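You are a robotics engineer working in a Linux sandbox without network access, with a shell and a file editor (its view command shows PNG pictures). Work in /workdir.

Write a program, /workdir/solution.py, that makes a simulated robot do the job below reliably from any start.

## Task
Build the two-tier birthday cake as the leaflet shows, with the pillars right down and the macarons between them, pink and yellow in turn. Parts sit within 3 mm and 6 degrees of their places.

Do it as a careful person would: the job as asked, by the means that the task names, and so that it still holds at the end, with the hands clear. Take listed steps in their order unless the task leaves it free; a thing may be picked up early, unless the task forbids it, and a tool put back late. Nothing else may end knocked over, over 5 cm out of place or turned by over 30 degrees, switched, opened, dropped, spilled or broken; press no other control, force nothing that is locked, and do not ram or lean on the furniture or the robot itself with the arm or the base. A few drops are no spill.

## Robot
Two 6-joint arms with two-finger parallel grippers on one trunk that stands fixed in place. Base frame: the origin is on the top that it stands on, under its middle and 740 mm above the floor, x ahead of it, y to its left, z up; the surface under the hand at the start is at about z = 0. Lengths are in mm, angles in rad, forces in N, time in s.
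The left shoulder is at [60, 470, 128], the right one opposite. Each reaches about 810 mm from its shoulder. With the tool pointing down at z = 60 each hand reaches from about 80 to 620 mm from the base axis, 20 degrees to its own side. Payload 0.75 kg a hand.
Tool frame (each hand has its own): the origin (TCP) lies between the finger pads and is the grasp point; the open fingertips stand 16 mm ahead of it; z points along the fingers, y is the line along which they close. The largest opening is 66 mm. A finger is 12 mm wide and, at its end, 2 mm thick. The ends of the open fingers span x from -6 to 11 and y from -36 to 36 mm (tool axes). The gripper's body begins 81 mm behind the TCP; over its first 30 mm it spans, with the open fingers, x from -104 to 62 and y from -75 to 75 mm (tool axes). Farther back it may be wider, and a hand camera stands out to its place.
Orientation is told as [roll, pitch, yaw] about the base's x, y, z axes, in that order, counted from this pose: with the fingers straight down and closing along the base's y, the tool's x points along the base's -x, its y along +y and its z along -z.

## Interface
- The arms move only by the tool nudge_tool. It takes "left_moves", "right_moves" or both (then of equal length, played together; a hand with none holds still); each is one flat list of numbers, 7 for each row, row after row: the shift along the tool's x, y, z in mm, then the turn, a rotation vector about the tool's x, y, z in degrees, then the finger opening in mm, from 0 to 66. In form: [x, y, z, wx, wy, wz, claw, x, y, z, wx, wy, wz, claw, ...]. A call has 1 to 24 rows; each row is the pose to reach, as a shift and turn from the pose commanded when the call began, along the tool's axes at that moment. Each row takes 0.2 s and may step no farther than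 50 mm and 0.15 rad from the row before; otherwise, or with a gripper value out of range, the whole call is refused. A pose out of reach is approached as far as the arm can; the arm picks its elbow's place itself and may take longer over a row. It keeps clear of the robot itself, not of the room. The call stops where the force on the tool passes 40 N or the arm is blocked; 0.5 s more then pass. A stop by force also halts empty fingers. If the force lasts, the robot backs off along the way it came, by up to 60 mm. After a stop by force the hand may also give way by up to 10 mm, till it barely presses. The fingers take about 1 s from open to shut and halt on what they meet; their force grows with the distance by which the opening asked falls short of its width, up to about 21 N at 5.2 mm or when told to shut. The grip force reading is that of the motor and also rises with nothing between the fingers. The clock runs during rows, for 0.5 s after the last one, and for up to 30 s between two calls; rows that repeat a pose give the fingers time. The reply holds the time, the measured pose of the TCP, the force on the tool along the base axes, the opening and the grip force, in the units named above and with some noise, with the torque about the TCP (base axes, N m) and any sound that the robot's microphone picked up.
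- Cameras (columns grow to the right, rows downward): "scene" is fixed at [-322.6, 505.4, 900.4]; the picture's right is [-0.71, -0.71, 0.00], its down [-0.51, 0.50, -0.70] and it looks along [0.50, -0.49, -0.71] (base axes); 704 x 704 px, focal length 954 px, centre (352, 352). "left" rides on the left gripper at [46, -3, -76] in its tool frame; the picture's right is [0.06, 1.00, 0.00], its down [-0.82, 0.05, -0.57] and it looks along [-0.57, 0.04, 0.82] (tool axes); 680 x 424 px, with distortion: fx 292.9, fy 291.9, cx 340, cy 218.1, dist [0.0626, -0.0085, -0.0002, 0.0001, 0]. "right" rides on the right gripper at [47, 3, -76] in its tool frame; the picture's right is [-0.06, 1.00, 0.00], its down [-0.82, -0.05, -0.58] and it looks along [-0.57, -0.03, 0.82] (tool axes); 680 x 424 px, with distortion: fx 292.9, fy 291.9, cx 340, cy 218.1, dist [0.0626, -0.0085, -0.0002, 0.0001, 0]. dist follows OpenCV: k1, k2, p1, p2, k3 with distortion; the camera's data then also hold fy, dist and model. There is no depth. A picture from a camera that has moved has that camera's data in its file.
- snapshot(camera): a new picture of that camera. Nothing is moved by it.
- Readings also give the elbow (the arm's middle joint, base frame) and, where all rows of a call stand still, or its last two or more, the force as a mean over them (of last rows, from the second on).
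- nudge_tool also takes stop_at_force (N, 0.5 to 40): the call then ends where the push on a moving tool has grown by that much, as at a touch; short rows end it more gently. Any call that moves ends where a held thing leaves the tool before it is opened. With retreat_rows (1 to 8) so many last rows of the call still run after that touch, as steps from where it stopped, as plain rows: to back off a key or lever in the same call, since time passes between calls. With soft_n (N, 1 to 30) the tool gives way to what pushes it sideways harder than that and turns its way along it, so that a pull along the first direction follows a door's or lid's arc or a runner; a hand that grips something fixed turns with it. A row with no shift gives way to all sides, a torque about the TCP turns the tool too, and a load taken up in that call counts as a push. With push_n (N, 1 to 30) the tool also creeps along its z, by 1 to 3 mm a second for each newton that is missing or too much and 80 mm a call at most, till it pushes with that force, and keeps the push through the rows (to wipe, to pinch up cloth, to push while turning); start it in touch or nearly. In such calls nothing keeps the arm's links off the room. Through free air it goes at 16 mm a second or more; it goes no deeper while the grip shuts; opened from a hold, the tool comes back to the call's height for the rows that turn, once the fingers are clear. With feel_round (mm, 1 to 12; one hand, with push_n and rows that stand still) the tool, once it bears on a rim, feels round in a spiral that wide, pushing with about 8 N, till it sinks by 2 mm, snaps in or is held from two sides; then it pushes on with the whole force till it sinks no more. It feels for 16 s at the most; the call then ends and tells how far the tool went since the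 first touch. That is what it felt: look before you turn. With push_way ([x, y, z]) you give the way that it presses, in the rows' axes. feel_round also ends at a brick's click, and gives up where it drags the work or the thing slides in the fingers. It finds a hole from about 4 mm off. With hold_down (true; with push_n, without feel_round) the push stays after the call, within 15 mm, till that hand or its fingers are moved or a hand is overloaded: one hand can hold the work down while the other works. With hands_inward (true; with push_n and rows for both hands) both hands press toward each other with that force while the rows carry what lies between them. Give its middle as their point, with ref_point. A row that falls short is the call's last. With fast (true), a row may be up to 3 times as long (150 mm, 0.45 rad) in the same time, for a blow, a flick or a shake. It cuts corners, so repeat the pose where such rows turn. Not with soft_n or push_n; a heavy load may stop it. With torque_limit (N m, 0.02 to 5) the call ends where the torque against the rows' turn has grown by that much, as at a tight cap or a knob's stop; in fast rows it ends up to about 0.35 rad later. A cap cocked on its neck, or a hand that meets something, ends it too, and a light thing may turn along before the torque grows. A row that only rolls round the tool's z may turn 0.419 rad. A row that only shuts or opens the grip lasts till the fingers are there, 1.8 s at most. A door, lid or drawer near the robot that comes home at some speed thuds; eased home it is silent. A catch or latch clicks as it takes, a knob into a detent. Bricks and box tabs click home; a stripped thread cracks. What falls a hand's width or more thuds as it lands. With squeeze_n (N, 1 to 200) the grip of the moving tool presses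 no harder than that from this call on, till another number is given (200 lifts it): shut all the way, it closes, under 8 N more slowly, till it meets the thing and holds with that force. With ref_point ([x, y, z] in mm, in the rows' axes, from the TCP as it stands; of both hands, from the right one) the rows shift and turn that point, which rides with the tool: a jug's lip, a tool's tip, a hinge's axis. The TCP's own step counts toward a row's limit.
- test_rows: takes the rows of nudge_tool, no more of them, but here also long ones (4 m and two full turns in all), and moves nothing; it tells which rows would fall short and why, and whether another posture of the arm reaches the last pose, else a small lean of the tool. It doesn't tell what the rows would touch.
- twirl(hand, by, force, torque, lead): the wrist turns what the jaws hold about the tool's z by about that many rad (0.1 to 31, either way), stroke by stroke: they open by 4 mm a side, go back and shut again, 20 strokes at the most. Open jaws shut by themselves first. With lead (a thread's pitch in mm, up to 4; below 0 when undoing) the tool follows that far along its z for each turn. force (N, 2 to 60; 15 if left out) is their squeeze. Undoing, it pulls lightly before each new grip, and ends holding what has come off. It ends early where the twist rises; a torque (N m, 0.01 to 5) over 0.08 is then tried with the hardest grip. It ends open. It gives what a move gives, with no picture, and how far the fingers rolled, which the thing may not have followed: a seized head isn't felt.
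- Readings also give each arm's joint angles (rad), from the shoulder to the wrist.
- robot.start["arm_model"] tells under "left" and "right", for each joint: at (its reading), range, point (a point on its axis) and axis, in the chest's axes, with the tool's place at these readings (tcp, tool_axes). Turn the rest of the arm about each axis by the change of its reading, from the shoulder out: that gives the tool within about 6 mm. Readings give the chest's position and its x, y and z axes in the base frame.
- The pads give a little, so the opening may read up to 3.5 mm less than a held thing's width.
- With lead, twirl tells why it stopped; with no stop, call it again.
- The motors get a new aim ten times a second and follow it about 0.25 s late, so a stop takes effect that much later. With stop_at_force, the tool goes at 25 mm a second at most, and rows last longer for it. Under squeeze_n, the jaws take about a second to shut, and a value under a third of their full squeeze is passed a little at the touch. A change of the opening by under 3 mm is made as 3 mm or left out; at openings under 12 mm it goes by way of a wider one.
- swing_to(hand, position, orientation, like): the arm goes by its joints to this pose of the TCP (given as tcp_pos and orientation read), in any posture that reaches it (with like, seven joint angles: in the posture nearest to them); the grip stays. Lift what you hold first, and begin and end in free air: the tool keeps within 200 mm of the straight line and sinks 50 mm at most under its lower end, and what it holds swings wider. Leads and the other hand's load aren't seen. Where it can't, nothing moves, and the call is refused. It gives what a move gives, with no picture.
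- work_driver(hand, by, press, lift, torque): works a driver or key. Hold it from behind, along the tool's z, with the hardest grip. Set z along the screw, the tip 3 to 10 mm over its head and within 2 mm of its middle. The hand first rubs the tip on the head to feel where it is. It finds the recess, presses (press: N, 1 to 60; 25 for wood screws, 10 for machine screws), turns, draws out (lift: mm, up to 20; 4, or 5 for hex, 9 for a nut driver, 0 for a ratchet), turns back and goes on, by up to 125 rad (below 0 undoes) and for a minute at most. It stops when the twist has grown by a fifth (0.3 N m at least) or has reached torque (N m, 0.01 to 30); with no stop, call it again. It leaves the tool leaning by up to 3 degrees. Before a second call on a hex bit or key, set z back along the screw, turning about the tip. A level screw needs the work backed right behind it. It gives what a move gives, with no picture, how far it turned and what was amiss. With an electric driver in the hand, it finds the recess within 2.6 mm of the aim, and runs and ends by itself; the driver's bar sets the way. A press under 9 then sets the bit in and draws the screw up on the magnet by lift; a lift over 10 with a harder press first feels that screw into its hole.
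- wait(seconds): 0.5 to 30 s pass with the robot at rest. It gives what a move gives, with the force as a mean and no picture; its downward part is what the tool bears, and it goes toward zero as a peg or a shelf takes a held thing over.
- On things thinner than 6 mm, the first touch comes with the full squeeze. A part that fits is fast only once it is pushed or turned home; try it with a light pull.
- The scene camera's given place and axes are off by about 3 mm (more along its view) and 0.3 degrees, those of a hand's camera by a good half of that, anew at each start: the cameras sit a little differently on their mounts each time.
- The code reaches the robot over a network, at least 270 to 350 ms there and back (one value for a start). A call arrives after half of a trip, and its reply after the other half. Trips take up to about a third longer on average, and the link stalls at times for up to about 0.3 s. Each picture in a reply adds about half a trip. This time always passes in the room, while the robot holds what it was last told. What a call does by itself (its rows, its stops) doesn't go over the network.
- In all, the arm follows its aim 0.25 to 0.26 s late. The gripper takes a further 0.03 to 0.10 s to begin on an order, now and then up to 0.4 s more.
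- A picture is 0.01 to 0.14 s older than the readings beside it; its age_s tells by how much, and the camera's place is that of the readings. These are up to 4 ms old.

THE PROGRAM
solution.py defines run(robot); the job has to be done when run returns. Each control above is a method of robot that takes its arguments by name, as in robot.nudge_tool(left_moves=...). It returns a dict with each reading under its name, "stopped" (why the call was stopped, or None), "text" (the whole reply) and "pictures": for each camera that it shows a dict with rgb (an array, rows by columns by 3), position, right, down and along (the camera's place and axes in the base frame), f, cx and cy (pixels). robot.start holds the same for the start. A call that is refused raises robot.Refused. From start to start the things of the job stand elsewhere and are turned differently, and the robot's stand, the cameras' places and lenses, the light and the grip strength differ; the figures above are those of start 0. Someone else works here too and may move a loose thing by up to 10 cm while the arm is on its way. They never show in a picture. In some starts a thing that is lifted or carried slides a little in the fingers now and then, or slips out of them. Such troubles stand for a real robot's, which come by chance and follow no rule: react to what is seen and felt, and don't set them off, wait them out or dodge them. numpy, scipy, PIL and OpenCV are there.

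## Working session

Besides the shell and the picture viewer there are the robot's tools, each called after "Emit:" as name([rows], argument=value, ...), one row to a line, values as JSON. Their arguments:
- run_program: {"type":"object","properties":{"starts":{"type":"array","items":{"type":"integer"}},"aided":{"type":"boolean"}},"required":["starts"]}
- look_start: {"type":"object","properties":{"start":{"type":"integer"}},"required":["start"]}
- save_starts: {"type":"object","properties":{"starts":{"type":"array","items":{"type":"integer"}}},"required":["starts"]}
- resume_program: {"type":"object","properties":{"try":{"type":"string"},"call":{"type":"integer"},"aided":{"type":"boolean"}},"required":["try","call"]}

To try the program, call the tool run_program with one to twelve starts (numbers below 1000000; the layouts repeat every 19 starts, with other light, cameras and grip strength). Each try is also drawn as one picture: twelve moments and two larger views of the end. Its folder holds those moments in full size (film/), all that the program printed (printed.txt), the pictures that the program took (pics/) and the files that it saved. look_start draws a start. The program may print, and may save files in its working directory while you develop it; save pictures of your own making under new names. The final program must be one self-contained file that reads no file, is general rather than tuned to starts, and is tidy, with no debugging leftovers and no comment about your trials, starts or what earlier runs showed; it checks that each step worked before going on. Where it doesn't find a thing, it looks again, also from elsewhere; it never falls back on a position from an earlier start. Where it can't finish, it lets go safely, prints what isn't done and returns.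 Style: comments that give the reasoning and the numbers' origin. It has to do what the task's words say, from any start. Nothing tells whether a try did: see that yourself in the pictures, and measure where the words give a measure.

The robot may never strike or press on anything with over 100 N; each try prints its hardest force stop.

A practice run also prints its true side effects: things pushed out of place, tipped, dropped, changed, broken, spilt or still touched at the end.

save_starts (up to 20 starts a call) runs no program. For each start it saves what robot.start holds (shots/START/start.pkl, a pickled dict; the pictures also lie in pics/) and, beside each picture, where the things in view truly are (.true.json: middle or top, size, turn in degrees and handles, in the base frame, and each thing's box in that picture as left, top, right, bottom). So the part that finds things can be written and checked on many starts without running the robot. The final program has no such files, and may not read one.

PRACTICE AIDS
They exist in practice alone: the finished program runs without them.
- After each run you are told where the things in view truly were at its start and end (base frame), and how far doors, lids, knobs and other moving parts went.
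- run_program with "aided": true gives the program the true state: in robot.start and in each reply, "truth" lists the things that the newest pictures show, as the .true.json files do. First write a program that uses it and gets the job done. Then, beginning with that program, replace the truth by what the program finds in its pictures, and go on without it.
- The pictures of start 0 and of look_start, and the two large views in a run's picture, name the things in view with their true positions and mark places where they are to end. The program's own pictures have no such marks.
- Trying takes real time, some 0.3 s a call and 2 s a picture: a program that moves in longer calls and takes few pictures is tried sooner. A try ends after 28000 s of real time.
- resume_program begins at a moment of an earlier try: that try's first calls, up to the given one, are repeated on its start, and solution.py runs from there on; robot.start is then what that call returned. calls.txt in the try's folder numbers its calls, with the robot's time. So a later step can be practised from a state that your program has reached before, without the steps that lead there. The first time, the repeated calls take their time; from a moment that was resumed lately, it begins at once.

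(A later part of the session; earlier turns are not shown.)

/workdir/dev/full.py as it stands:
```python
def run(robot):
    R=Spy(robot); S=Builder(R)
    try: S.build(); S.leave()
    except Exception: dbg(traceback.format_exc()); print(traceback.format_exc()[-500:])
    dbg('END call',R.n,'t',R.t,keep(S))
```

```bash
cd /workdir; cat src/80_job*; cat build.sh dev/res.py dev/show.sh
```

```text
# ------------------------------------------------------------------------------------------------
# The job
# ------------------------------------------------------------------------------------------------

SETBACKS = 14
# A part may be 3 mm and 6 degrees off. At first only two thirds of that is let pass, since the
# measuring errs too; a part that has been set more than once has to pass with more.
LEEWAYS = (0.66, 0.66, 0.8, 0.9, 1.0)


class Step:
    """One part of the leaflet's steps: what goes where on which cake."""

    def __init__(self, shape, base, place, spin=0.0):
        self.shape, self.base, self.seat = shape, base, pose(place - UP * shape.spike, about_z(spin))
        self.part, self.tries = None, 0

    @property
    def done(self):
        if self.part is None or self.part.holder is not self.base:
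            return False
        sideways, rise, angle = mismatch(self.part, self.part.frame(), seat_on(self.base, self.seat))
        leeway = LEEWAYS[min(self.tries, len(LEEWAYS) - 1)]
        # Nothing can sit lower than its seat, and the tier rests on its pillars in one way only.
        return np.hypot(sideways, max(rise, 0)) < 3 * leeway + 2 * (self.shape is TIER) and angle < 6 * leeway


class Builder(Handler):
    def __init__(self, robot):
        super().__init__(robot)
        self.steps, self.step = [], None
        self.setbacks = []       # the step at which each of them came

    def read_leaflet(self):
        """Pillars, macarons, top tier, star, candles. Of like parts the far ones go first, while the way is free."""
        def far_first(places, arm):
            return sorted(places, key=lambda place: -length(apply(self.cake.frame(), place) - arm.shoulder))

        steps = [Step(PILLAR, self.cake, hole) for hole in far_first(PILLAR_HOLES, self.left)]
        for place in far_first(ring(MACARON_RING, CAKE_TOP, 4), self.right):
            steps.append(Step(MACARONS["pink" if abs(place[1]) > 1 else "yellow"], self.cake, place))
        steps.append(Step(TIER, self.cake, UP * (CAKE_TOP - PILLAR.spike + PILLAR.long + TIER.spike)))
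        steps.append(Step(STAR, self.tier, STAR_HOLE, np.pi / 2))
        return steps + [Step(CANDLE, self.tier, CANDLE_HOLES[k]) for k in (0, 3, 1, 2)]

    def next_step(self):
        """The first that is not done. What is under the top tier is out of reach once that is on."""
        if any(arm.held for arm in self.arms):
            return self.step
        steps = [step for step in self.steps if step.base is self.tier or self.tier.holder is not self.cake]
        return next((step for step in steps if not step.done and step.tries <= len(LEEWAYS)), None)

    def do(self, step):
        seat = seat_on(step.base, step.seat)
        arm = next((arm for arm in self.arms if arm.held), None)
        if arm is None:
            placed = [other.part for other in self.steps if other.done]
            parts = [thing for thing in self.things if thing.shape is step.shape and thing not in placed]
            if not parts or step.base not in self.things:
                raise Trouble(f"a {step.shape.name} or its place is not to be seen")
            if step.shape is TIER:
                arm = self.pick_tier(seat)
            else:
                # A part that is on the cake but not in its place would be in the way.
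                thing, arm, tool = self.choose_pick([part for part in parts if part.holder is step.base] or parts, seat)
                dbg('PICK', thing.shape.name, arm.side, apply(inverse(thing.frame()) @ tool, PAD), 'lean %.0f' % np.degrees(np.arccos(-(inverse(thing.frame()) @ tool)[2, 2])), 'call', self.robot.n, self.robot.t)
                self.pick(arm, thing, tool)
        if step.shape is not TIER and best_setting(arm, self.room(), step.shape, seat, inverse(arm.held.local)) is NONE:
            arm = self.hand_over(arm, seat)
        for other in self.steps:
            other.part = arm.held if other is step else None if other.part is arm.held else other.part
        self.set_down(arm, step.base, step.seat)
        step.tries += 1

    def inspect(self, base):
        parts = [step.part for step in self.steps if step.base is base]
        top = base.place + UP * (CAKE_TOP + 60 if base is self.cake else TIER_TOP + 100)
        self.check_seats(self.circle(top, ((-0.8, 0.6), (0.8, 0.6)), (190, 240, 290)), base, [part for part in parts if part])

    def work(self):
        """Does the steps in their order, with a look at all that is done before the top tier and at the end."""
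        inspected = False
        while True:
            self.step = step = self.next_step()
            dbg('=== STEP', step and self.steps.index(step), 'call', self.robot.n, 't', self.robot.t, keep(self))
            if not inspected and (step is None or step.shape is TIER and self.tier.holder is None):
                self.inspect(self.tier if step is None else self.cake)
                inspected = True
            elif step is None:
                return
            else:
                self.do(step)
                inspected = False

    def recover(self):
        """After a setback: feels what the hands still hold, and looks at everything anew."""
        for arm in self.arms:
            self.anchor(arm)
            if arm.held and arm.read_gap < LEAST_GAP * arm.held.shape.width:
                self.things.remove(arm.held)
                arm.held.put(NOWHERE)
                arm.held = None
        for arm in self.arms:
            if arm.held and self.setbacks.count(self.step) > 2:
                self.lay_aside(arm)
            if not arm.held:
                self.rest(arm)
                arm.opening = WIDE_OPEN
        self.take_stock(self.survey())

    def build(self):
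        while len(self.setbacks) < SETBACKS:
            try:
                if self.steps:
                    self.recover()
                else:
                    for arm in self.arms:
                        self.anchor(arm)
                    for arm in self.arms:
                        self.rest(arm)
                    self.get_bearings()
                    self.steps = self.read_leaflet()
                return self.work()
            except (Trouble, self.robot.Refused) as trouble:
                print(f"Setback: {trouble}")
                dbg('!!! SETBACK', trouble, 'call', self.robot.n, 't', self.robot.t)
                self.setbacks.append(self.step)

    def leave(self):
        """Lets go of what is still held, takes the hands away and tells what is not done."""
        for arm in self.arms:
            try:
                if arm.held:
                    self.lay_aside(arm)
                self.rest(arm)
            except (Trouble, self.robot.Refused) as trouble:
                print(f"The {arm.side} hand is not clear: {trouble}")
        undone = [step.shape.name for step in self.steps if not step.done] if self.steps else ["everything"]
        print("Not done: " + ", ".join(undone) if undone else "The cake is built.")


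def run(robot):
    builder = Builder(robot)
    builder.build()
    builder.leave()
#!/bin/sh
# build.sh            -> final solution.py from src (dbg lines stripped)
# build.sh dev/x.py   -> src + dev harness + experiment
cd /workdir
if [ -z "$1" ]; then cat src/*.py | grep -v '^ *dbg(' > solution.py; else cat src/*.py dev/h.py "$@" > solution.py; fi
python3 -c "import ast;ast.parse(open('/workdir/solution.py').read())" && wc -l solution.py
def run(robot):
    R=Spy(robot); path,mode=open('/workdir/dev/resume.txt').read().split()[:2]; S=load(path); S.robot=R; S.take(robot.start) if 'left_tcp_pos' in robot.start else None
    try:
        if mode=='work':
            try: S.work()
            except Trouble as t: dbg('!!! SETBACK',t); S.setbacks.append(S.step); S.build()
        else: S.build()
        S.leave()
    except Exception: dbg(traceback.format_exc()); print(traceback.format_exc()[-500:])
    dbg('END call',R.n,'t',R.t,keep(S))
#!/bin/sh
sed 's/\[array.*)\] TRUE/TRUE/; s/np.float64//g' /workdir/runs/$1*/dbg.txt | cut -c1-${2:-230} | grep -v "${3:-^      fit}"
```

```bash
cd /workdir; ./build.sh dev/full.py
```

```text
2122 solution.py
```

Emit:
run_program(starts=[0,1,2,3,4,5,14,17], aided=true)

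```text
start 0: the program ran to its end; ended at 1717 s after 806 calls; force stops 0; side effects: tc base broken; picture: runs/031_start0/film.png
truly, at the start (base frame, mm): large blue cake middle [265.0, -46.0, 35.0], turned -90.0 degrees; white cake pillar middle [96.0, 230.0, 59.0], turned -125.0 degrees; white cake pillar middle [70.0, 193.0, 59.0], turned -125.0 degrees; white cake pillar middle [44.0, 156.0, 59.0], turned -125.0 degrees; white cake pillar middle [18.0, 119.0, 59.0], turned -125.0 degrees; pink macaron middle [67.0, -107.0, 11.0], turned -16.0 degrees; yellow macaron middle [204.0, -205.0, 11.0], turned -86.0 degrees; pink macaron middle [261.0, -478.0, 11.0], turned -76.0 degrees; yellow macaron middle [214.0, -386.0, 11.0], turned 76.0 degrees; small white cake middle [299.0, -274.0, 69.0], turned -106.0 degrees; red candle middle [327.0, 275.0, 45.0], turned -64.0 degrees; red candle middle [345.0, 239.0, 45.0], turned -64.0 degrees; red candle middle [380.0, 167.0, 45.0], turned -64.0 degrees; red candle middle [398.0, 131.0, 45.0], turned -64.0 degrees; gold star topper middle [211.0, 407.0, 6.0], turned 178.0 degrees; candle block middle [363.0, 203.0, 13.0], turned -64.0 degrees
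truly, at the end (base frame, mm): large blue cake middle [264.0, -41.0, 33.0], turned -88.0 degrees; white cake pillar middle [380.0, -259.0, 8.0], turned -105.0 degrees; white cake pillar middle [146.0, -283.0, 8.0], turned -97.0 degrees; white cake pillar middle [507.0, -628.0, 8.0], turned -60.0 degrees; white cake pillar middle [383.0, -422.0, 8.0], turned 6.0 degrees; pink macaron middle [260.0, 30.0, 59.0], turned 77.0 degrees; yellow macaron middle [204.0, -205.0, 11.0], turned -86.0 degrees; pink macaron middle [261.0, -478.0, 11.0], turned -76.0 degrees; yellow macaron middle [214.0, -386.0, 11.0], turned 76.0 degrees; small white cake middle [299.0, -274.0, 69.0], turned -106.0 degrees; red candle middle [327.0, 275.0, 45.0], turned -64.0 degrees; red candle middle [345.0, 239.0, 45.0], turned -64.0 degrees; red candle middle [380.0, 167.0, 45.0], turned -64.0 degrees; red candle middle [398.0, 131.0, 45.0], turned -64.0 degrees; gold star topper middle [211.0, 407.0, 6.0], turned 178.0 degrees; steel riser ring middle [299.0, -274.0, 25.0], turned -106.0 degrees
Setback: the large cake is not where it was
Setback: the large cake is not where it was
Setback: the large cake is not where it was
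Setback: the large cake is not where it was
Setback: the large cake is not where it was
Setback: the large cake is not where it was
Setback: the large cake is not where it was
Setback: the large cake is not where it was
Setback: the pillar cannot be set down as it is held
Setback: a pillar or its place is not to be seen
Setback: a pillar or its place is not to be seen
Setback: the large cake is not where it was
Setback: a pillar or its place is not to be seen
Setback: a pillar or its place is not to be seen
Not done: pillar, pillar, pillar, pillar, pink macaron, yellow macaron, yellow macaron, pink macaron, top tier, star, candle, candle, candle, candle

start 1: the program ran to its end; ended at 2931 s after 1581 calls; force stops 0; side effects: tc base broken; picture: runs/031_start1/film.png
truly, at the start (base frame, mm): large blue cake middle [299.0, 59.0, 35.0], turned -92.0 degrees; white cake pillar middle [221.0, 380.0, 59.0], turned -100.0 degrees; white cake pillar middle [213.0, 336.0, 59.0], turned -100.0 degrees; white cake pillar middle [205.0, 291.0, 59.0], turned -100.0 degrees; white cake pillar middle [197.0, 247.0, 59.0], turned -100.0 degrees; pink macaron middle [351.0, -106.0, 11.0], turned -82.0 degrees; yellow macaron middle [178.0, -178.0, 11.0], turned -75.0 degrees; pink macaron middle [144.0, -273.0, 11.0], turned -129.0 degrees; yellow macaron middle [207.0, -266.0, 11.0], turned -84.0 degrees; small white cake middle [356.0, -193.0, 69.0], turned -102.0 degrees; red candle middle [337.0, 411.0, 45.0], turned -69.0 degrees; red candle middle [352.0, 373.0, 45.0], turned -69.0 degrees; red candle middle [380.0, 298.0, 45.0], turned -69.0 degrees; red candle middle [394.0, 261.0, 45.0], turned -69.0 degrees; gold star topper middle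 [440.0, 256.0, 6.0], turned -166.0 degrees; steel riser ring middle [356.0, -193.0, 25.0], turned -102.0 degrees
truly, at the end (base frame, mm): large blue cake middle [293.0, 66.0, 34.0], turned -86.0 degrees; white cake pillar middle [510.0, 10.0, 8.0], turned -29.0 degrees; white cake pillar middle [112.0, 159.0, 55.0], turned 61.0 degrees; white cake pillar middle [478.0, 193.0, 55.0], turned 129.0 degrees; white cake pillar middle [486.0, 432.0, 55.0], turned -121.0 degrees; pink macaron middle [351.0, -106.0, 11.0], turned -82.0 degrees; yellow macaron middle [178.0, -178.0, 11.0], turned -75.0 degrees; pink macaron middle [144.0, -273.0, 11.0], turned -129.0 degrees; yellow macaron middle [207.0, -266.0, 11.0], turned -84.0 degrees; small white cake middle [356.0, -193.0, 69.0], turned -102.0 degrees; red candle middle [337.0, 411.0, 45.0], turned -69.0 degrees; red candle middle [352.0, 373.0, 45.0], turned -69.0 degrees; red candle middle [380.0, 298.0, 45.0], turned -69.0 degrees; red candle middle [394.0, 261.0, 45.0], turned -69.0 degrees; gold star topper middle [440.0, 256.0, 6.0], turned -166.0 degrees; pillar block middle [208.0, 313.0, 18.0], turned -99.0 degrees
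Setback: the large cake is not where it was
Setback: the large cake is not where it was
Setback: the pillar could not be aimed at its place
Setback: the large cake is not where it was
Setback: the large cake is not where it was
Setback: the large cake is not where it was
Setback: the pillar could not be aimed at its place
Setback: the pillar could not be aimed at its place
Setback: the pillar is not to be seen in the fingers
Setback: the pillar could not be aimed at its place
Setback: the pillar could not be aimed at its place
Setback: the pillar could not be aimed at its place
Setback: the pillar could not be aimed at its place
Setback: the pillar could not be aimed at its place
Not done: pillar, pillar, pillar, pillar, pink macaron, yellow macaron, yellow macaron, pink macaron, top tier, star, candle, candle, candle, candle

start 2: the program ran to its end; ended at 1768 s after 1058 calls; force stops 0; side effects: tc base broken; picture: runs/031_start2/film.png
truly, at the start (base frame, mm): large blue cake middle [292.0, -92.0, 35.0], turned 86.0 degrees; white cake pillar middle [302.0, 218.0, 59.0], turned -84.0 degrees; white cake pillar middle [307.0, 174.0, 59.0], turned -84.0 degrees; white cake pillar middle [312.0, 129.0, 59.0], turned -84.0 degrees; white cake pillar middle [317.0, 84.0, 59.0], turned -84.0 degrees; pink macaron middle [260.0, -258.0, 11.0], turned -117.0 degrees; yellow macaron middle [357.0, -297.0, 11.0], turned -61.0 degrees; pink macaron middle [197.0, -382.0, 11.0], turned -125.0 degrees; yellow macaron middle [281.0, -448.0, 11.0], turned -112.0 degrees; small white cake middle [380.0, -386.0, 69.0], turned -110.0 degrees; red candle middle [398.0, 249.0, 45.0], turned -86.0 degrees; red candle middle [401.0, 209.0, 45.0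], turned -86.0 degrees; red candle middle [406.0, 129.0, 45.0], turned -86.0 degrees; red candle middle [409.0, 89.0, 45.0], turned -86.0 degrees; gold star topper middle [491.0, -70.0, 6.0], turned 39.0 degrees; pillar block middle [309.0, 151.0, 18.0], turned -84.0 degrees
truly, at the end (base frame, mm): large blue cake middle [295.0, -92.0, 34.0], turned 86.0 degrees; white cake pillar middle [252.0, -128.0, 65.0], turned 52.0 degrees; white cake pillar middle [307.0, 174.0, 59.0], turned -84.0 degrees; white cake pillar middle [312.0, 129.0, 59.0], turned -84.0 degrees; white cake pillar middle [151.0, -223.0, 8.0], turned -67.0 degrees; pink macaron middle [260.0, -258.0, 11.0], turned -117.0 degrees; yellow macaron middle [357.0, -297.0, 11.0], turned -61.0 degrees; pink macaron middle [197.0, -382.0, 11.0], turned -125.0 degrees; yellow macaron middle [281.0, -448.0, 11.0], turned -112.0 degrees; small white cake middle [380.0, -386.0, 69.0], turned -110.0 degrees; red candle middle [398.0, 249.0, 45.0], turned -86.0 degrees; red candle middle [401.0, 209.0, 45.0], turned -86.0 degrees; red candle middle [406.0, 129.0, 45.0], turned -86.0 degrees; red candle middle [409.0, 89.0, 45.0], turned -86.0 degrees; gold star topper middle [491.0, -70.0, 6.0], turned 39.0 degrees; steel riser ring middle [380.0, -386.0, 25.0], turned -110.0 degrees
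Setback: the pillar could not be aimed at its place
Setback: the pillar could not be aimed at its place
Setback: the pillar could not be aimed at its place
Setback: the large cake is not where it was
Setback: the large cake is not where it was
Setback: it found no way there; nothing moved
Setback: it found no way there; nothing moved
Setback: it found no way there; nothing moved
Setback: it found no way there; nothing moved
Setback: it found no way there; nothing moved
Setback: it found no way there; nothing moved
Setback: it found no way there; nothing moved
Setback: it found no way there; nothing moved
Setback: it found no way there; nothing moved
Not done: pillar, pillar, pillar, pillar, pink macaron, yellow macaron, yellow macaron, pink macaron, top tier, star, candle, candle, candle, candle

start 3: the program ran to its end; ended at 2629 s after 1422 calls; force stops 0; side effects: tc base broken; picture: runs/031_start3/film.png
truly, at the start (base frame, mm): large blue cake middle [328.0, 19.0, 35.0], turned -87.0 degrees; white cake pillar middle [191.0, 356.0, 59.0], turned -99.0 degrees; white cake pillar middle [184.0, 312.0, 59.0], turned -99.0 degrees; white cake pillar middle [176.0, 267.0, 59.0], turned -99.0 degrees; white cake pillar middle [169.0, 223.0, 59.0], turned -99.0 degrees; pink macaron middle [94.0, -97.0, 11.0], turned -152.0 degrees; yellow macaron middle [136.0, -255.0, 11.0], turned -123.0 degrees; pink macaron middle [268.0, -364.0, 11.0], turned -86.0 degrees; yellow macaron middle [210.0, -200.0, 11.0], turned -115.0 degrees; small white cake middle [315.0, -212.0, 69.0], turned -92.0 degrees; red candle middle [290.0, 344.0, 45.0], turned -90.0 degrees; red candle middle [291.0, 304.0, 45.0], turned -90.0 degrees; red candle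 middle [291.0, 224.0, 45.0], turned -90.0 degrees; red candle middle [291.0, 184.0, 45.0], turned -90.0 degrees; gold star topper middle [433.0, 282.0, 6.0], turned -87.0 degrees; steel riser ring middle [315.0, -212.0, 25.0], turned -92.0 degrees
truly, at the end (base frame, mm): large blue cake middle [258.0, 49.0, 33.0], turned -116.0 degrees; white cake pillar middle [495.0, 258.0, 8.0], turned -107.0 degrees; white cake pillar middle [351.0, 399.0, 8.0], turned -67.0 degrees; white cake pillar middle [486.0, 439.0, 55.0], turned 2.0 degrees; pink macaron middle [94.0, -97.0, 11.0], turned -152.0 degrees; yellow macaron middle [136.0, -255.0, 11.0], turned -123.0 degrees; pink macaron middle [268.0, -364.0, 11.0], turned -86.0 degrees; yellow macaron middle [210.0, -200.0, 11.0], turned -115.0 degrees; small white cake middle [315.0, -212.0, 69.0], turned -92.0 degrees; red candle middle [291.0, 351.0, 45.0], turned -91.0 degrees; red candle middle [291.0, 311.0, 45.0], turned -91.0 degrees; red candle middle [290.0, 231.0, 45.0], turned -91.0 degrees; red candle middle [290.0, 192.0, 45.0], turned -91.0 degrees; gold star topper middle [428.0, 263.0, 6.0], turned -109.0 degrees; pillar block middle [178.0, 287.0, 18.0], turned -100.0 degrees; candle block middle [291.0, 271.0, 13.0], turned -91.0 degrees
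Setback: the pillar could not be aimed at its place
Setback: the pillar could not be aimed at its place
Setback: the pillar could not be aimed at its place
Setback: the pillar could not be aimed at its place
Setback: the pillar could not be aimed at its place
Setback: the pillar could not be aimed at its place
Setback: the pillar could not be aimed at its place
Setback: the large cake is not where it was
Setback: the pillar could not be aimed at its place
Setback: the pillar could not be aimed at its place
Setback: the large cake is not where it was
Setback: the large cake is not where it was
Setback: the large cake is not where it was
Setback: the large cake is not where it was
Not done: pillar, pillar, pillar, pillar, pink macaron, yellow macaron, yellow macaron, pink macaron, top tier, star, candle, candle, candle, candle

start 4: the program ran to its end; ended at 1956 s after 1047 calls; force stops 0; side effects: none; picture: runs/031_start4/film.png
truly, at the start (base frame, mm): large blue cake middle [368.0, 6.0, 35.0], turned -96.0 degrees; white cake pillar middle [318.0, 321.0, 59.0], turned -85.0 degrees; white cake pillar middle [322.0, 276.0, 59.0], turned -85.0 degrees; white cake pillar middle [325.0, 232.0, 59.0], turned -85.0 degrees; white cake pillar middle [329.0, 187.0, 59.0], turned -85.0 degrees; pink macaron middle [137.0, -96.0, 11.0], turned -107.0 degrees; yellow macaron middle [203.0, -185.0, 11.0], turned -84.0 degrees; pink macaron middle [381.0, -388.0, 11.0], turned 115.0 degrees; yellow macaron middle [270.0, -257.0, 11.0], turned -82.0 degrees; small white cake middle [370.0, -272.0, 69.0], turned -71.0 degrees; red candle middle [422.0, 332.0, 45.0], turned -82.0 degrees; red candle middle [428.0, 293.0, 45.0], turned -82.0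 degrees; red candle middle [439.0, 213.0, 45.0], turned -82.0 degrees; red candle middle [445.0, 174.0, 45.0], turned -82.0 degrees; gold star topper middle [304.0, 435.0, 6.0], turned -116.0 degrees; pillar block middle [324.0, 254.0, 18.0], turned -85.0 degrees
truly, at the end (base frame, mm): large blue cake middle [368.0, 6.0, 35.0], turned -96.0 degrees; white cake pillar middle [300.0, -473.0, 8.0], turned -159.0 degrees; white cake pillar middle [325.0, -29.0, 67.0], turned -61.0 degrees; white cake pillar middle [332.0, 49.0, 67.0], turned -53.0 degrees; white cake pillar middle [411.0, 41.0, 67.0], turned -24.0 degrees; pink macaron middle [137.0, -96.0, 11.0], turned -107.0 degrees; yellow macaron middle [438.0, -3.0, 81.0], turned -61.0 degrees; pink macaron middle [162.0, 122.0, 11.0], turned -16.0 degrees; yellow macaron middle [270.0, -257.0, 11.0], turned -82.0 degrees; small white cake middle [370.0, -272.0, 69.0], turned -71.0 degrees; red candle middle [422.0, 332.0, 45.0], turned -82.0 degrees; red candle middle [428.0, 293.0, 45.0], turned -82.0 degrees; red candle middle [439.0, 213.0, 45.0], turned -82.0 degrees; red candle middle [445.0, 174.0, 45.0], turned -82.0 degrees; gold star topper middle [304.0, 435.0, 6.0], turned -116.0 degrees; pillar block middle [322.0, 254.0, 18.0], turned -85.0 degrees
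Setback: the large cake is not where it was
Setback: the large cake is not where it was
Setback: the large cake is not where it was
Setback: the large cake is not where it was
Setback: the large cake is not where it was
Setback: the large cake is not where it was
Setback: the large cake is not where it was
Setback: the large cake is not where it was
Setback: the large cake is not where it was
Setback: the pink macaron is not where it was
Setback: the large cake is not where it was
Setback: the large cake is not where it was
Setback: the large cake is not where it was
Setback: the large cake is not where it was
Not done: pillar, pink macaron, yellow macaron, yellow macaron, pink macaron, top tier, star, candle, candle, candle, candle

start 5: the program ran to its end; ended at 2374 s after 1290 calls; force stops 0; side effects: tc base broken; picture: runs/031_start5/film.png
truly, at the start (base frame, mm): large blue cake middle [223.0, 12.0, 35.0], turned -90.0 degrees; white cake pillar middle [133.0, 321.0, 59.0], turned -60.0 degrees; white cake pillar middle [156.0, 282.0, 59.0], turned -60.0 degrees; white cake pillar middle [179.0, 243.0, 59.0], turned -60.0 degrees; white cake pillar middle [202.0, 204.0, 59.0], turned -60.0 degrees; pink macaron middle [119.0, -168.0, 11.0], turned -81.0 degrees; yellow macaron middle [236.0, -153.0, 11.0], turned 92.0 degrees; pink macaron middle [61.0, -297.0, 11.0], turned -10.0 degrees; yellow macaron middle [289.0, -360.0, 11.0], turned -66.0 degrees; small white cake middle [277.0, -246.0, 69.0], turned -93.0 degrees; red candle middle [283.0, 365.0, 45.0], turned -85.0 degrees; red candle middle [286.0, 326.0, 45.0], turned -85.0 degrees; red candle middle [293.0, 246.0, 45.0], turned -85.0 degrees; red candle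 middle [297.0, 206.0, 45.0], turned -85.0 degrees; gold star topper middle [393.0, 118.0, 6.0], turned -39.0 degrees; cake leaflet middle [544.0, -50.0, 133.0], turned -89.0 degrees
truly, at the end (base frame, mm): large blue cake middle [223.0, 12.0, 34.0], turned -90.0 degrees; white cake pillar middle [440.0, -396.0, 55.0], turned 99.0 degrees; white cake pillar middle [183.0, -28.0, 67.0], turned -134.0 degrees; white cake pillar middle [484.0, 284.0, 55.0], turned 98.0 degrees; white cake pillar middle [286.0, -441.0, 55.0], turned -44.0 degrees; pink macaron middle [222.0, 81.0, 72.0], turned 142.0 degrees; yellow macaron middle [151.0, 10.0, 72.0], turned -163.0 degrees; pink macaron middle [222.0, -60.0, 72.0], turned 90.0 degrees; yellow macaron middle [293.0, 12.0, 72.0], turned 80.0 degrees; small white cake middle [277.0, -246.0, 69.0], turned -93.0 degrees; red candle middle [283.0, 365.0, 45.0], turned -85.0 degrees; red candle middle [286.0, 326.0, 45.0], turned -85.0 degrees; red candle middle [293.0, 246.0, 45.0], turned -85.0 degrees; red candle middle [297.0, 206.0, 45.0], turned -85.0 degrees; gold star topper middle [393.0, 118.0, 6.0], turned -39.0 degrees; steel riser ring middle [277.0, -246.0, 25.0], turned -93.0 degrees
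Setback: the large cake is not where it was
Setback: the large cake is not where it was
Setback: the large cake is not where it was
Setback: the large cake is not where it was
Setback: the large cake is not where it was
Setback: the large cake is not where it was
Setback: the large cake is not where it was
Setback: the large cake is not where it was
solution.py:1965: RuntimeWarning: invalid value encountered in arccos
  dbg('PICK', thing.shape.name, arm.side, apply(inverse(thing.frame()) @ tool, PAD), 'lean %.0f' % np.degrees(np.arccos(-(inverse(thing.frame()) @ tool)[2, 2])), 'call', self.robot.n, self.robot.t)
Setback: the yellow macaron cannot be set down as it is held
Setback: the large cake is not where it was
Setback: the large cake is not where it was
Setback: the large cake is not where it was
Setback: the pillar cannot be set down as it is held
Setback: the large cake is not where it was
Not done: pillar, pillar, pillar, pillar, pink macaron, yellow macaron, top tier, star, candle, candle, candle, candle

start 14: the program ran to its end; ended at 973 s after 455 calls; force stops 0; side effects: none; picture: runs/031_start14/film.png
truly, at the start (base frame, mm): large blue cake middle [203.0, -37.0, 35.0], turned -95.0 degrees; white cake pillar middle [157.0, 299.0, 59.0], turned -115.0 degrees; white cake pillar middle [138.0, 258.0, 59.0], turned -115.0 degrees; white cake pillar middle [119.0, 217.0, 59.0], turned -115.0 degrees; white cake pillar middle [100.0, 176.0, 59.0], turned -115.0 degrees; pink macaron middle [-1.0, -113.0, 11.0], turned 38.0 degrees; yellow macaron middle [219.0, -240.0, 11.0], turned -93.0 degrees; pink macaron middle [139.0, -298.0, 11.0], turned -95.0 degrees; yellow macaron middle [62.0, -284.0, 11.0], turned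 136.0 degrees; small white cake middle [253.0, -330.0, 69.0], turned -114.0 degrees; red candle middle [255.0, 308.0, 45.0], turned -81.0 degrees; red candle middle [261.0, 269.0, 45.0], turned -75.0 degrees; red candle middle [274.0, 189.0, 45.0], turned -81.0 degrees; red candle middle [280.0, 150.0, 45.0], turned -81.0 degrees; gold star topper middle [342.0, 265.0, 6.0], turned -38.0 degrees; cake leaflet middle [479.0, 13.0, 133.0], turned -98.0 degrees
truly, at the end (base frame, mm): large blue cake middle [203.0, -37.0, 35.0], turned -95.0 degrees; white cake pillar middle [239.0, -80.0, 67.0], turned -64.0 degrees; white cake pillar middle [137.0, 258.0, 59.0], turned -115.0 degrees; white cake pillar middle [118.0, 217.0, 59.0], turned -115.0 degrees; white cake pillar middle [99.0, 177.0, 59.0], turned -115.0 degrees; pink macaron middle [-1.0, -113.0, 11.0], turned 38.0 degrees; yellow macaron middle [219.0, -240.0, 11.0], turned -93.0 degrees; pink macaron middle [139.0, -298.0, 11.0], turned -95.0 degrees; yellow macaron middle [62.0, -284.0, 11.0], turned 136.0 degrees; small white cake middle [253.0, -330.0, 69.0], turned -114.0 degrees; red candle middle [255.0, 308.0, 45.0], turned -81.0 degrees; red candle middle [261.0, 269.0, 45.0], turned -75.0 degrees; red candle middle [274.0, 189.0, 45.0], turned -81.0 degrees; red candle middle [280.0, 150.0, 45.0], turned -81.0 degrees; gold star topper middle [342.0, 265.0, 6.0], turned -38.0 degrees; steel riser ring middle [253.0, -330.0, 25.0], turned -114.0 degrees
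Setback: the left arm was held up on its way
Setback: the left arm was held up on its way
Setback: the left arm was held up on its way
Setback: the left arm was held up on its way
Setback: the left arm was held up on its way
Setback: the left arm was held up on its way
Setback: the left arm was held up on its way
Setback: the left arm was held up on its way
Setback: the left arm was held up on its way
Setback: the left arm was held up on its way
Setback: the left arm was held up on its way
Setback: the left arm was held up on its way
Setback: the left arm was held up on its way
Setback: the left arm was held up on its way
Not done: pillar, pillar, pillar, pink macaron, yellow macaron, yellow macaron, pink macaron, top tier, star, candle, candle, candle, candle

start 17: the program ran to its end; ended at 3050 s after 1663 calls; force stops 0; side effects: tc base broken; picture: runs/031_start17/film.png
truly, at the start (base frame, mm): large blue cake middle [311.0, 50.0, 35.0], turned -105.0 degrees; white cake pillar middle [239.0, 370.0, 59.0], turned -64.0 degrees; white cake pillar middle [259.0, 329.0, 59.0], turned -64.0 degrees; white cake pillar middle [278.0, 289.0, 59.0], turned -64.0 degrees; white cake pillar middle [298.0, 249.0, 59.0], turned -64.0 degrees; pink macaron middle [314.0, -134.0, 11.0], turned -107.0 degrees; yellow macaron middle [186.0, -135.0, 11.0], turned -93.0 degrees; pink macaron middle [199.0, -305.0, 11.0], turned -104.0 degrees; yellow macaron middle [367.0, -302.0, 11.0], turned -73.0 degrees; small white cake middle [437.0, -202.0, 69.0], turned -103.0 degrees; red candle middle [400.0, 390.0, 45.0], turned -90.0 degrees; red candle middle [400.0, 350.0, 45.0], turned -90.0 degrees; red candle middle [400.0, 270.0, 45.0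], turned -90.0 degrees; red candle middle [400.0, 230.0, 45.0], turned -90.0 degrees; gold star topper middle [315.0, 476.0, 6.0], turned 84.0 degrees; candle block middle [400.0, 310.0, 13.0], turned -90.0 degrees
truly, at the end (base frame, mm): large blue cake middle [310.0, 47.0, 34.0], turned -106.0 degrees; white cake pillar middle [309.0, -428.0, 8.0], turned 102.0 degrees; white cake pillar middle [206.0, 197.0, 8.0], turned 74.0 degrees; white cake pillar middle [95.0, 240.0, 8.0], turned -17.0 degrees; white cake pillar middle [98.0, 46.0, 8.0], turned 162.0 degrees; pink macaron middle [314.0, -134.0, 11.0], turned -107.0 degrees; yellow macaron middle [186.0, -135.0, 11.0], turned -93.0 degrees; pink macaron middle [199.0, -305.0, 11.0], turned -104.0 degrees; yellow macaron middle [367.0, -302.0, 11.0], turned -73.0 degrees; small white cake middle [437.0, -202.0, 69.0], turned -103.0 degrees; red candle middle [400.0, 390.0, 45.0], turned -90.0 degrees; red candle middle [400.0, 350.0, 45.0], turned -90.0 degrees; red candle middle [400.0, 270.0, 45.0], turned -90.0 degrees; red candle middle [400.0, 230.0, 45.0], turned -90.0 degrees; gold star topper middle [315.0, 476.0, 6.0], turned 84.0 degrees; pillar block middle [268.0, 308.0, 18.0], turned -64.0 degrees
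Setback: the large cake is not where it was
Setback: the pillar could not be aimed at its place
Setback: the pillar could not be aimed at its place
Setback: the pillar could not be aimed at its place
Setback: the pillar could not be aimed at its place
Setback: the pillar could not be aimed at its place
Setback: the pillar could not be aimed at its place
Setback: the large cake is not where it was
Setback: the pillar could not be aimed at its place
Setback: the pillar could not be aimed at its place
Setback: the pillar could not be aimed at its place
Setback: the pillar could not be aimed at its place
Setback: the large cake is not where it was
Setback: the pillar could not be aimed at its place
Not done: pillar, pillar, pillar, pillar, pink macaron, yellow macaron, yellow macaron, pink macaron, top tier, star, candle, candle, candle, candle
```

```bash
cd /workdir; for s in 0 3; do echo "--- $s"; sed 's/np.float64//g' runs/031_start$s/dbg.txt | grep -v "^      test\|^   cand" | head -50 | cut -c1-220; done
```

```text
--- 0
bearings [('large cak', '0.86'), ('top tier', '0.82'), ('candle bl', '0.86'), ('candle', '0.73'), ('candle', '0.73'), ('candle', '0.70'), ('candle', '0.71'), ('pillar bl', '0.76'), ('pillar', '0.86'), ('pillar', '0.83'),
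=== STEP 0 call 51 t 109.9 real 207 cpu 42
   choice 9.0
PICK pillar left [-0. -0. 78.] lean 30 call 51 109.9
      fit001 pillar 0.89
      fit002 pillar 0.82
      fit003 pillar 0.91
   around [1.26 0.43 0.75] TRUE [96.0, 230.0, 59.0] tilt 0 yaw -125.0 est-true [ 1. -2.  0.]
      fit004 pillar 0.63
      slip [-5.69 -1.94 -1.33] [ 1.01 -2.2  -0.15] gap 14.8 tries 0 0
      fit005 pillar 0.64 large cake 0.91
      slip [1.54 0.41 0.24] [-0.4   0.65 -0.12] gap 14.8 tries 0 0
   miss [ 2.74 71.93  0.88] agree 0.64 0.91 TRUE [305.0, -81.0, 138.0] tilt 3 yaw -75.0 est-true [ 1.7 -4.3  0.9]
      fit006 pillar 0.65 large cake 0.92
      slip [0.84 0.23 0.15] [-0.23  0.59 -0.02] gap 14.8 tries 0 0
   miss [ 1.11 58.67  0.3 ] agree 0.65 0.92 TRUE [305.0, -83.0, 125.0] tilt 2 yaw -76.0 est-true [ 2.  -3.7  0.7]
      fit007 pillar 0.65 large cake 0.93
      slip [0.43 0.11 0.06] [-0.09  0.38  0.03] gap 14.8 tries 0 0
   miss [ 1.07 62.31  0.65] agree 0.65 0.93 TRUE [304.0, -84.0, 128.0] tilt 2 yaw -76.0 est-true [ 2.7 -2.8  1.3]
   lowered 53.0 [ 0.84 -2.41  2.49] [-0.4 -1.2  1.2]
   lowered 36.0 [-0.64 -0.72 -2.34] [ 2.5 -5.9  0.5]
   lowered 19.0 [-0.28 -0.74  1.4 ] [-0.9  3.3 -0.2]
   lowered -0.5 [ 0.02 -0.98  2.03] [-0.5 -2.6  1. ]
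      fit008 pillar 0.54 large cake 0.82
      slip [-6.92 -2.82 -0.2 ] [  9.05 -27.8    1.02] gap 14.8 tries 10 0.45
   miss [ 3.59  2.38 28.99] agree 0.54 0.82 TRUE [305.0, -85.0, 68.0] tilt 1 yaw -75.0 est-true [-0.2  0.1  1.4]
      fit009 pillar 0.76 large cake 0.80
      slip [ 6.42  2.26 -2.27] [-1.29  0.4  -0.57] gap 14.8 tries 0 0
   miss [1.42 2.6  1.66] agree 0.76 0.80 TRUE [303.0, -80.0, 67.0] tilt 2 yaw -70.0 est-true [ 2.6 -4.3  2.6]
      fit010 pillar 0.77 large cake 0.93
      slip [-1.39 -0.49  0.51] [-0.25 -0.71 -0.17] gap 14.8 tries 0 0
   miss [ 2.69 63.39  0.83] agree 0.77 0.93 TRUE [305.0, -81.0, 129.0] tilt 0 yaw -69.0 est-true [ 3.9 -3.7  1.4]
      fit011 pillar 0.79 large cake 0.94
      slip [ 0.28  0.09 -0.2 ] [-0.18  0.48 -0.14] gap 14.8 tries 0 0
   miss [ 1.33 60.88  0.45] agree 0.79 0.94 TRUE [302.0, -79.0, 126.0] tilt 1 yaw -68.0 est-true [ 4.3 -3.2  1.9]
   lowered 53.0 [ 0.83 -0.33 -0.09] [-0.5 -1.2  0.7]
   lowered 36.0 [ 0.29  0.42 -0.96] [ 1.5 -2.3 -0.8]
   lowered 19.0 [ 0.7  -0.84  0.83] [0.  0.3 0.7]
   lowered -0.5 [-0.71 -0.57  5.5 ] [ 0.6 -4.5  2.2]
      fit012 pillar 0.81 large cake 0.62
      slip [ 0.5   0.14 -0.38] [-0.54  1.65 -0.14] gap 14.8 tries 0 0
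   miss [1.82 4.43 2.3 ] agree 0.81 0.62 TRUE [304.0, -79.0, 69.0] tilt 2 yaw -69.0 est-true [ 2.3 -5.   2.4]
      fit013 pillar 0.84 large cake 0.74
      slip [-1.22 -0.4   0.26] [-0.17  0.26 -0.23] gap 14.8 tries 0 0
   miss [0.94 2.   0.71] agree 0.84 0.74 TRUE [304.0, -80.0, 67.0] tilt 1 yaw -69.0 est-true [ 4.  -4.8  2. ]
      fit014 large cake 0.91 pillar 0.83
   seated pillar [ 40.32 -40.36  13.46] [-0.91  0.31 -0.  ] squash -0.000 agree 0.83 0.91 TRUE [304.0, -79.0, 67.0] tilt 1 yaw -75.0 est-true [ 4.6 -4.5  1.4]
=== STEP 1 call 116 t 264.7 real 390 cpu 49
   choice 9.0
PICK pillar left [-0.  0. 78.] lean 30 call 116 264.7
--- 3
bearings [('large cak', '0.93'), ('top tier', '0.86'), ('candle bl', '0.92'), ('candle', '0.66'), ('candle', '0.63'), ('candle', '0.63'), ('candle', '0.70'), ('pillar bl', '0.89'), ('pillar', '0.82'), ('pillar', '0.85'),
=== STEP 0 call 51 t 105.4 real 188 cpu 38
   choice 9.0
PICK pillar left [-0.  0. 78.] lean 30 call 51 105.4
      fit001 pillar 0.97
      fit002 pillar 0.96
      fit003 pillar 0.88
   around [0.1  0.14 0.09] TRUE [191.0, 356.0, 59.0] tilt 0 yaw -99.0 est-true [0.1 1.1 0. ]
      fit004 pillar 0.78
      slip [-1.79  0.09 -0.56] [-0.48 -0.42  0.05] gap 14.5 tries 0 0
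      fit005 pillar 0.71 large cake 0.96
      slip [-0.38 -0.55 -0.28] [ 0.78 -0.39 -0.01] gap 14.5 tries 0 0
   miss [ 3.67 77.26  0.27] agree 0.71 0.96 TRUE [369.0, -22.0, 143.0] tilt 1 yaw -87.0 est-true [2.9 1.1 1.3]
      fit006 pillar 0.74 large cake 0.93
      slip [0.55 0.32 0.12] [-0.32  0.64  0.15] gap 14.5 tries 0 0
   miss [ 0.61 61.71  0.75] agree 0.74 0.93 TRUE [371.0, -18.0, 128.0] tilt 1 yaw -87.0 est-true [2.  1.  0.7]
      fit007 pillar 0.71 large cake 0.94
      slip [-0.4  -0.32 -0.09] [ 0.2  -0.25 -0.48] gap 14.5 tries 0 0
   miss [ 0.64 61.33  0.28] agree 0.71 0.94 TRUE [371.0, -19.0, 128.0] tilt 0 yaw -87.0 est-true [2.2 1.5 0.3]
   lowered 53.0 [ 0.06 -0.53 -1.08] [ 2.7 -5.   1.9]
   lowered 36.0 [-0.7   0.09  1.77] [-1.5  1.8  0.8]
   lowered 19.0 [-0.14  0.4   1.51] [ 0.   0.4 -0.6]
   lowered -0.5 [ 0.94 -0.52  0.34] [-1.3  1.4  3.8]
      fit008 pillar 0.58 large cake 0.81
      slip [-2.98 -1.53 -0.11] [  8.38 -13.72  -0.26] gap 14.5 tries 0 0
   miss [ 0.98  2.93 15.96] agree 0.58 0.81 TRUE [370.0, -19.0, 66.0] tilt 0 yaw -87.0 est-true [1.8 3.2 3.9]
      fit009 pillar 0.68 large cake 0.60
      slip [ 3.19  2.13 -0.23] [-1.15  0.71 -0.54] gap 14.5 tries 0 0
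   miss [0.77 2.83 1.89] agree 0.68 0.60 TRUE [369.0, -18.0, 67.0] tilt 2 yaw -91.0 est-true [3.  2.  2.8]
      fit010 pillar 0.78 large cake 0.93
      slip [0.56 0.33 0.01] [-0.33  0.9  -0.16] gap 14.5 tries 0 0
   miss [ 0.36 62.01  1.32] agree 0.78 0.93 TRUE [371.0, -18.0, 127.0] tilt 1 yaw -91.0 est-true [1.6 1.4 2. ]
      fit011 pillar 0.80 large cake 0.93
      slip [-0.26 -0.12  0.01] [ 0.06 -0.07 -0.13] gap 14.5 tries 0 0
   miss [ 1.12 61.21  0.04] agree 0.80 0.93 TRUE [372.0, -18.0, 127.0] tilt 1 yaw -91.0 est-true [1.4 1.5 1.2]
   lowered 53.0 [-1.19 -0.34 -0.83] [ 0.4 -0.3  1.1]
   lowered 36.0 [-0.45 -0.71  1.08] [-0.3  0.7  1.4]
   lowered 19.0 [-0.23  0.1   1.27] [ 0.  -0.6  0.1]
   lowered -0.5 [-0.42 -0.67  1.54] [0.2 2.1 1.4]
      fit012 pillar 0.76 large cake 0.81
      slip [-1.02 -0.72  0.04] [ 0.24 -0.66 -0.45] gap 14.5 tries 0 0
   miss [0.85 2.48 0.28] agree 0.76 0.81 TRUE [370.0, -19.0, 67.0] tilt 1 yaw -91.0 est-true [2.7 1.6 2.5]
      fit013 pillar 0.72 large cake 0.80
      slip [0.95 0.61 0.02] [ 0.04 -0.13 -0.28] gap 14.5 tries 0 0
   miss [1.03 4.65 0.36] agree 0.72 0.80 TRUE [370.0, -19.0, 66.0] tilt 1 yaw -91.0 est-true [2.5 1.9 5.6]
      fit014 pillar 0.73 large cake 0.90
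      slip [ 1.21  0.69 -0.07] [-0.31  0.79  0.07] gap 14.5 tries 0 0
   miss [ 1.07 60.24  0.94] agree 0.73 0.90 TRUE [370.0, -18.0, 122.0] tilt 1 yaw -90.0 est-true [1.5 2.9 5.2]
   lowered 53.0 [-0.23 -0.61  1.49] [-4.2  3.5  0. ]
   lowered 36.0 [-0.47 -1.11 -0.41] [ 2.2 -4.   1.9]
```

```bash
cd /workdir; cat dev/fits.py; python3 dev/fits.py 031_start3 1 0.7 7 8 9 13
```

```text
import sys,glob,cv2,numpy as np
# fits.py RUN cols scale n1 n2 ...
d=glob.glob('/workdir/runs/%s*'%sys.argv[1])[0]; cols=int(sys.argv[2]); sc=float(sys.argv[3]); ims=[]
for n in sys.argv[4:]:
    im=cv2.imread(d+'/fit%03d.jpg'%int(n))
    for k in range(im.shape[1]//1020):
        p=cv2.resize(im[:,k*1020:(k+1)*1020],None,fx=sc,fy=sc,interpolation=cv2.INTER_AREA); cv2.putText(p,n,(5,20),0,.7,(0,255,255),2); ims.append(p)
H,W=ims[0].shape[:2]; rows=-(-len(ims)//cols); M=np.zeros((H*rows,W*cols,3),np.uint8)
for k,i in enumerate(ims): M[k//cols*H:k//cols*H+H,k%cols*W:k%cols*W+W]=i
cv2.imwrite('/workdir/v/a.jpg',M,[1,90])
```

```bash
cd /workdir; python3 dev/fits.py 031_start3 2 0.85 7 8 13
```

```text
(no output)
```

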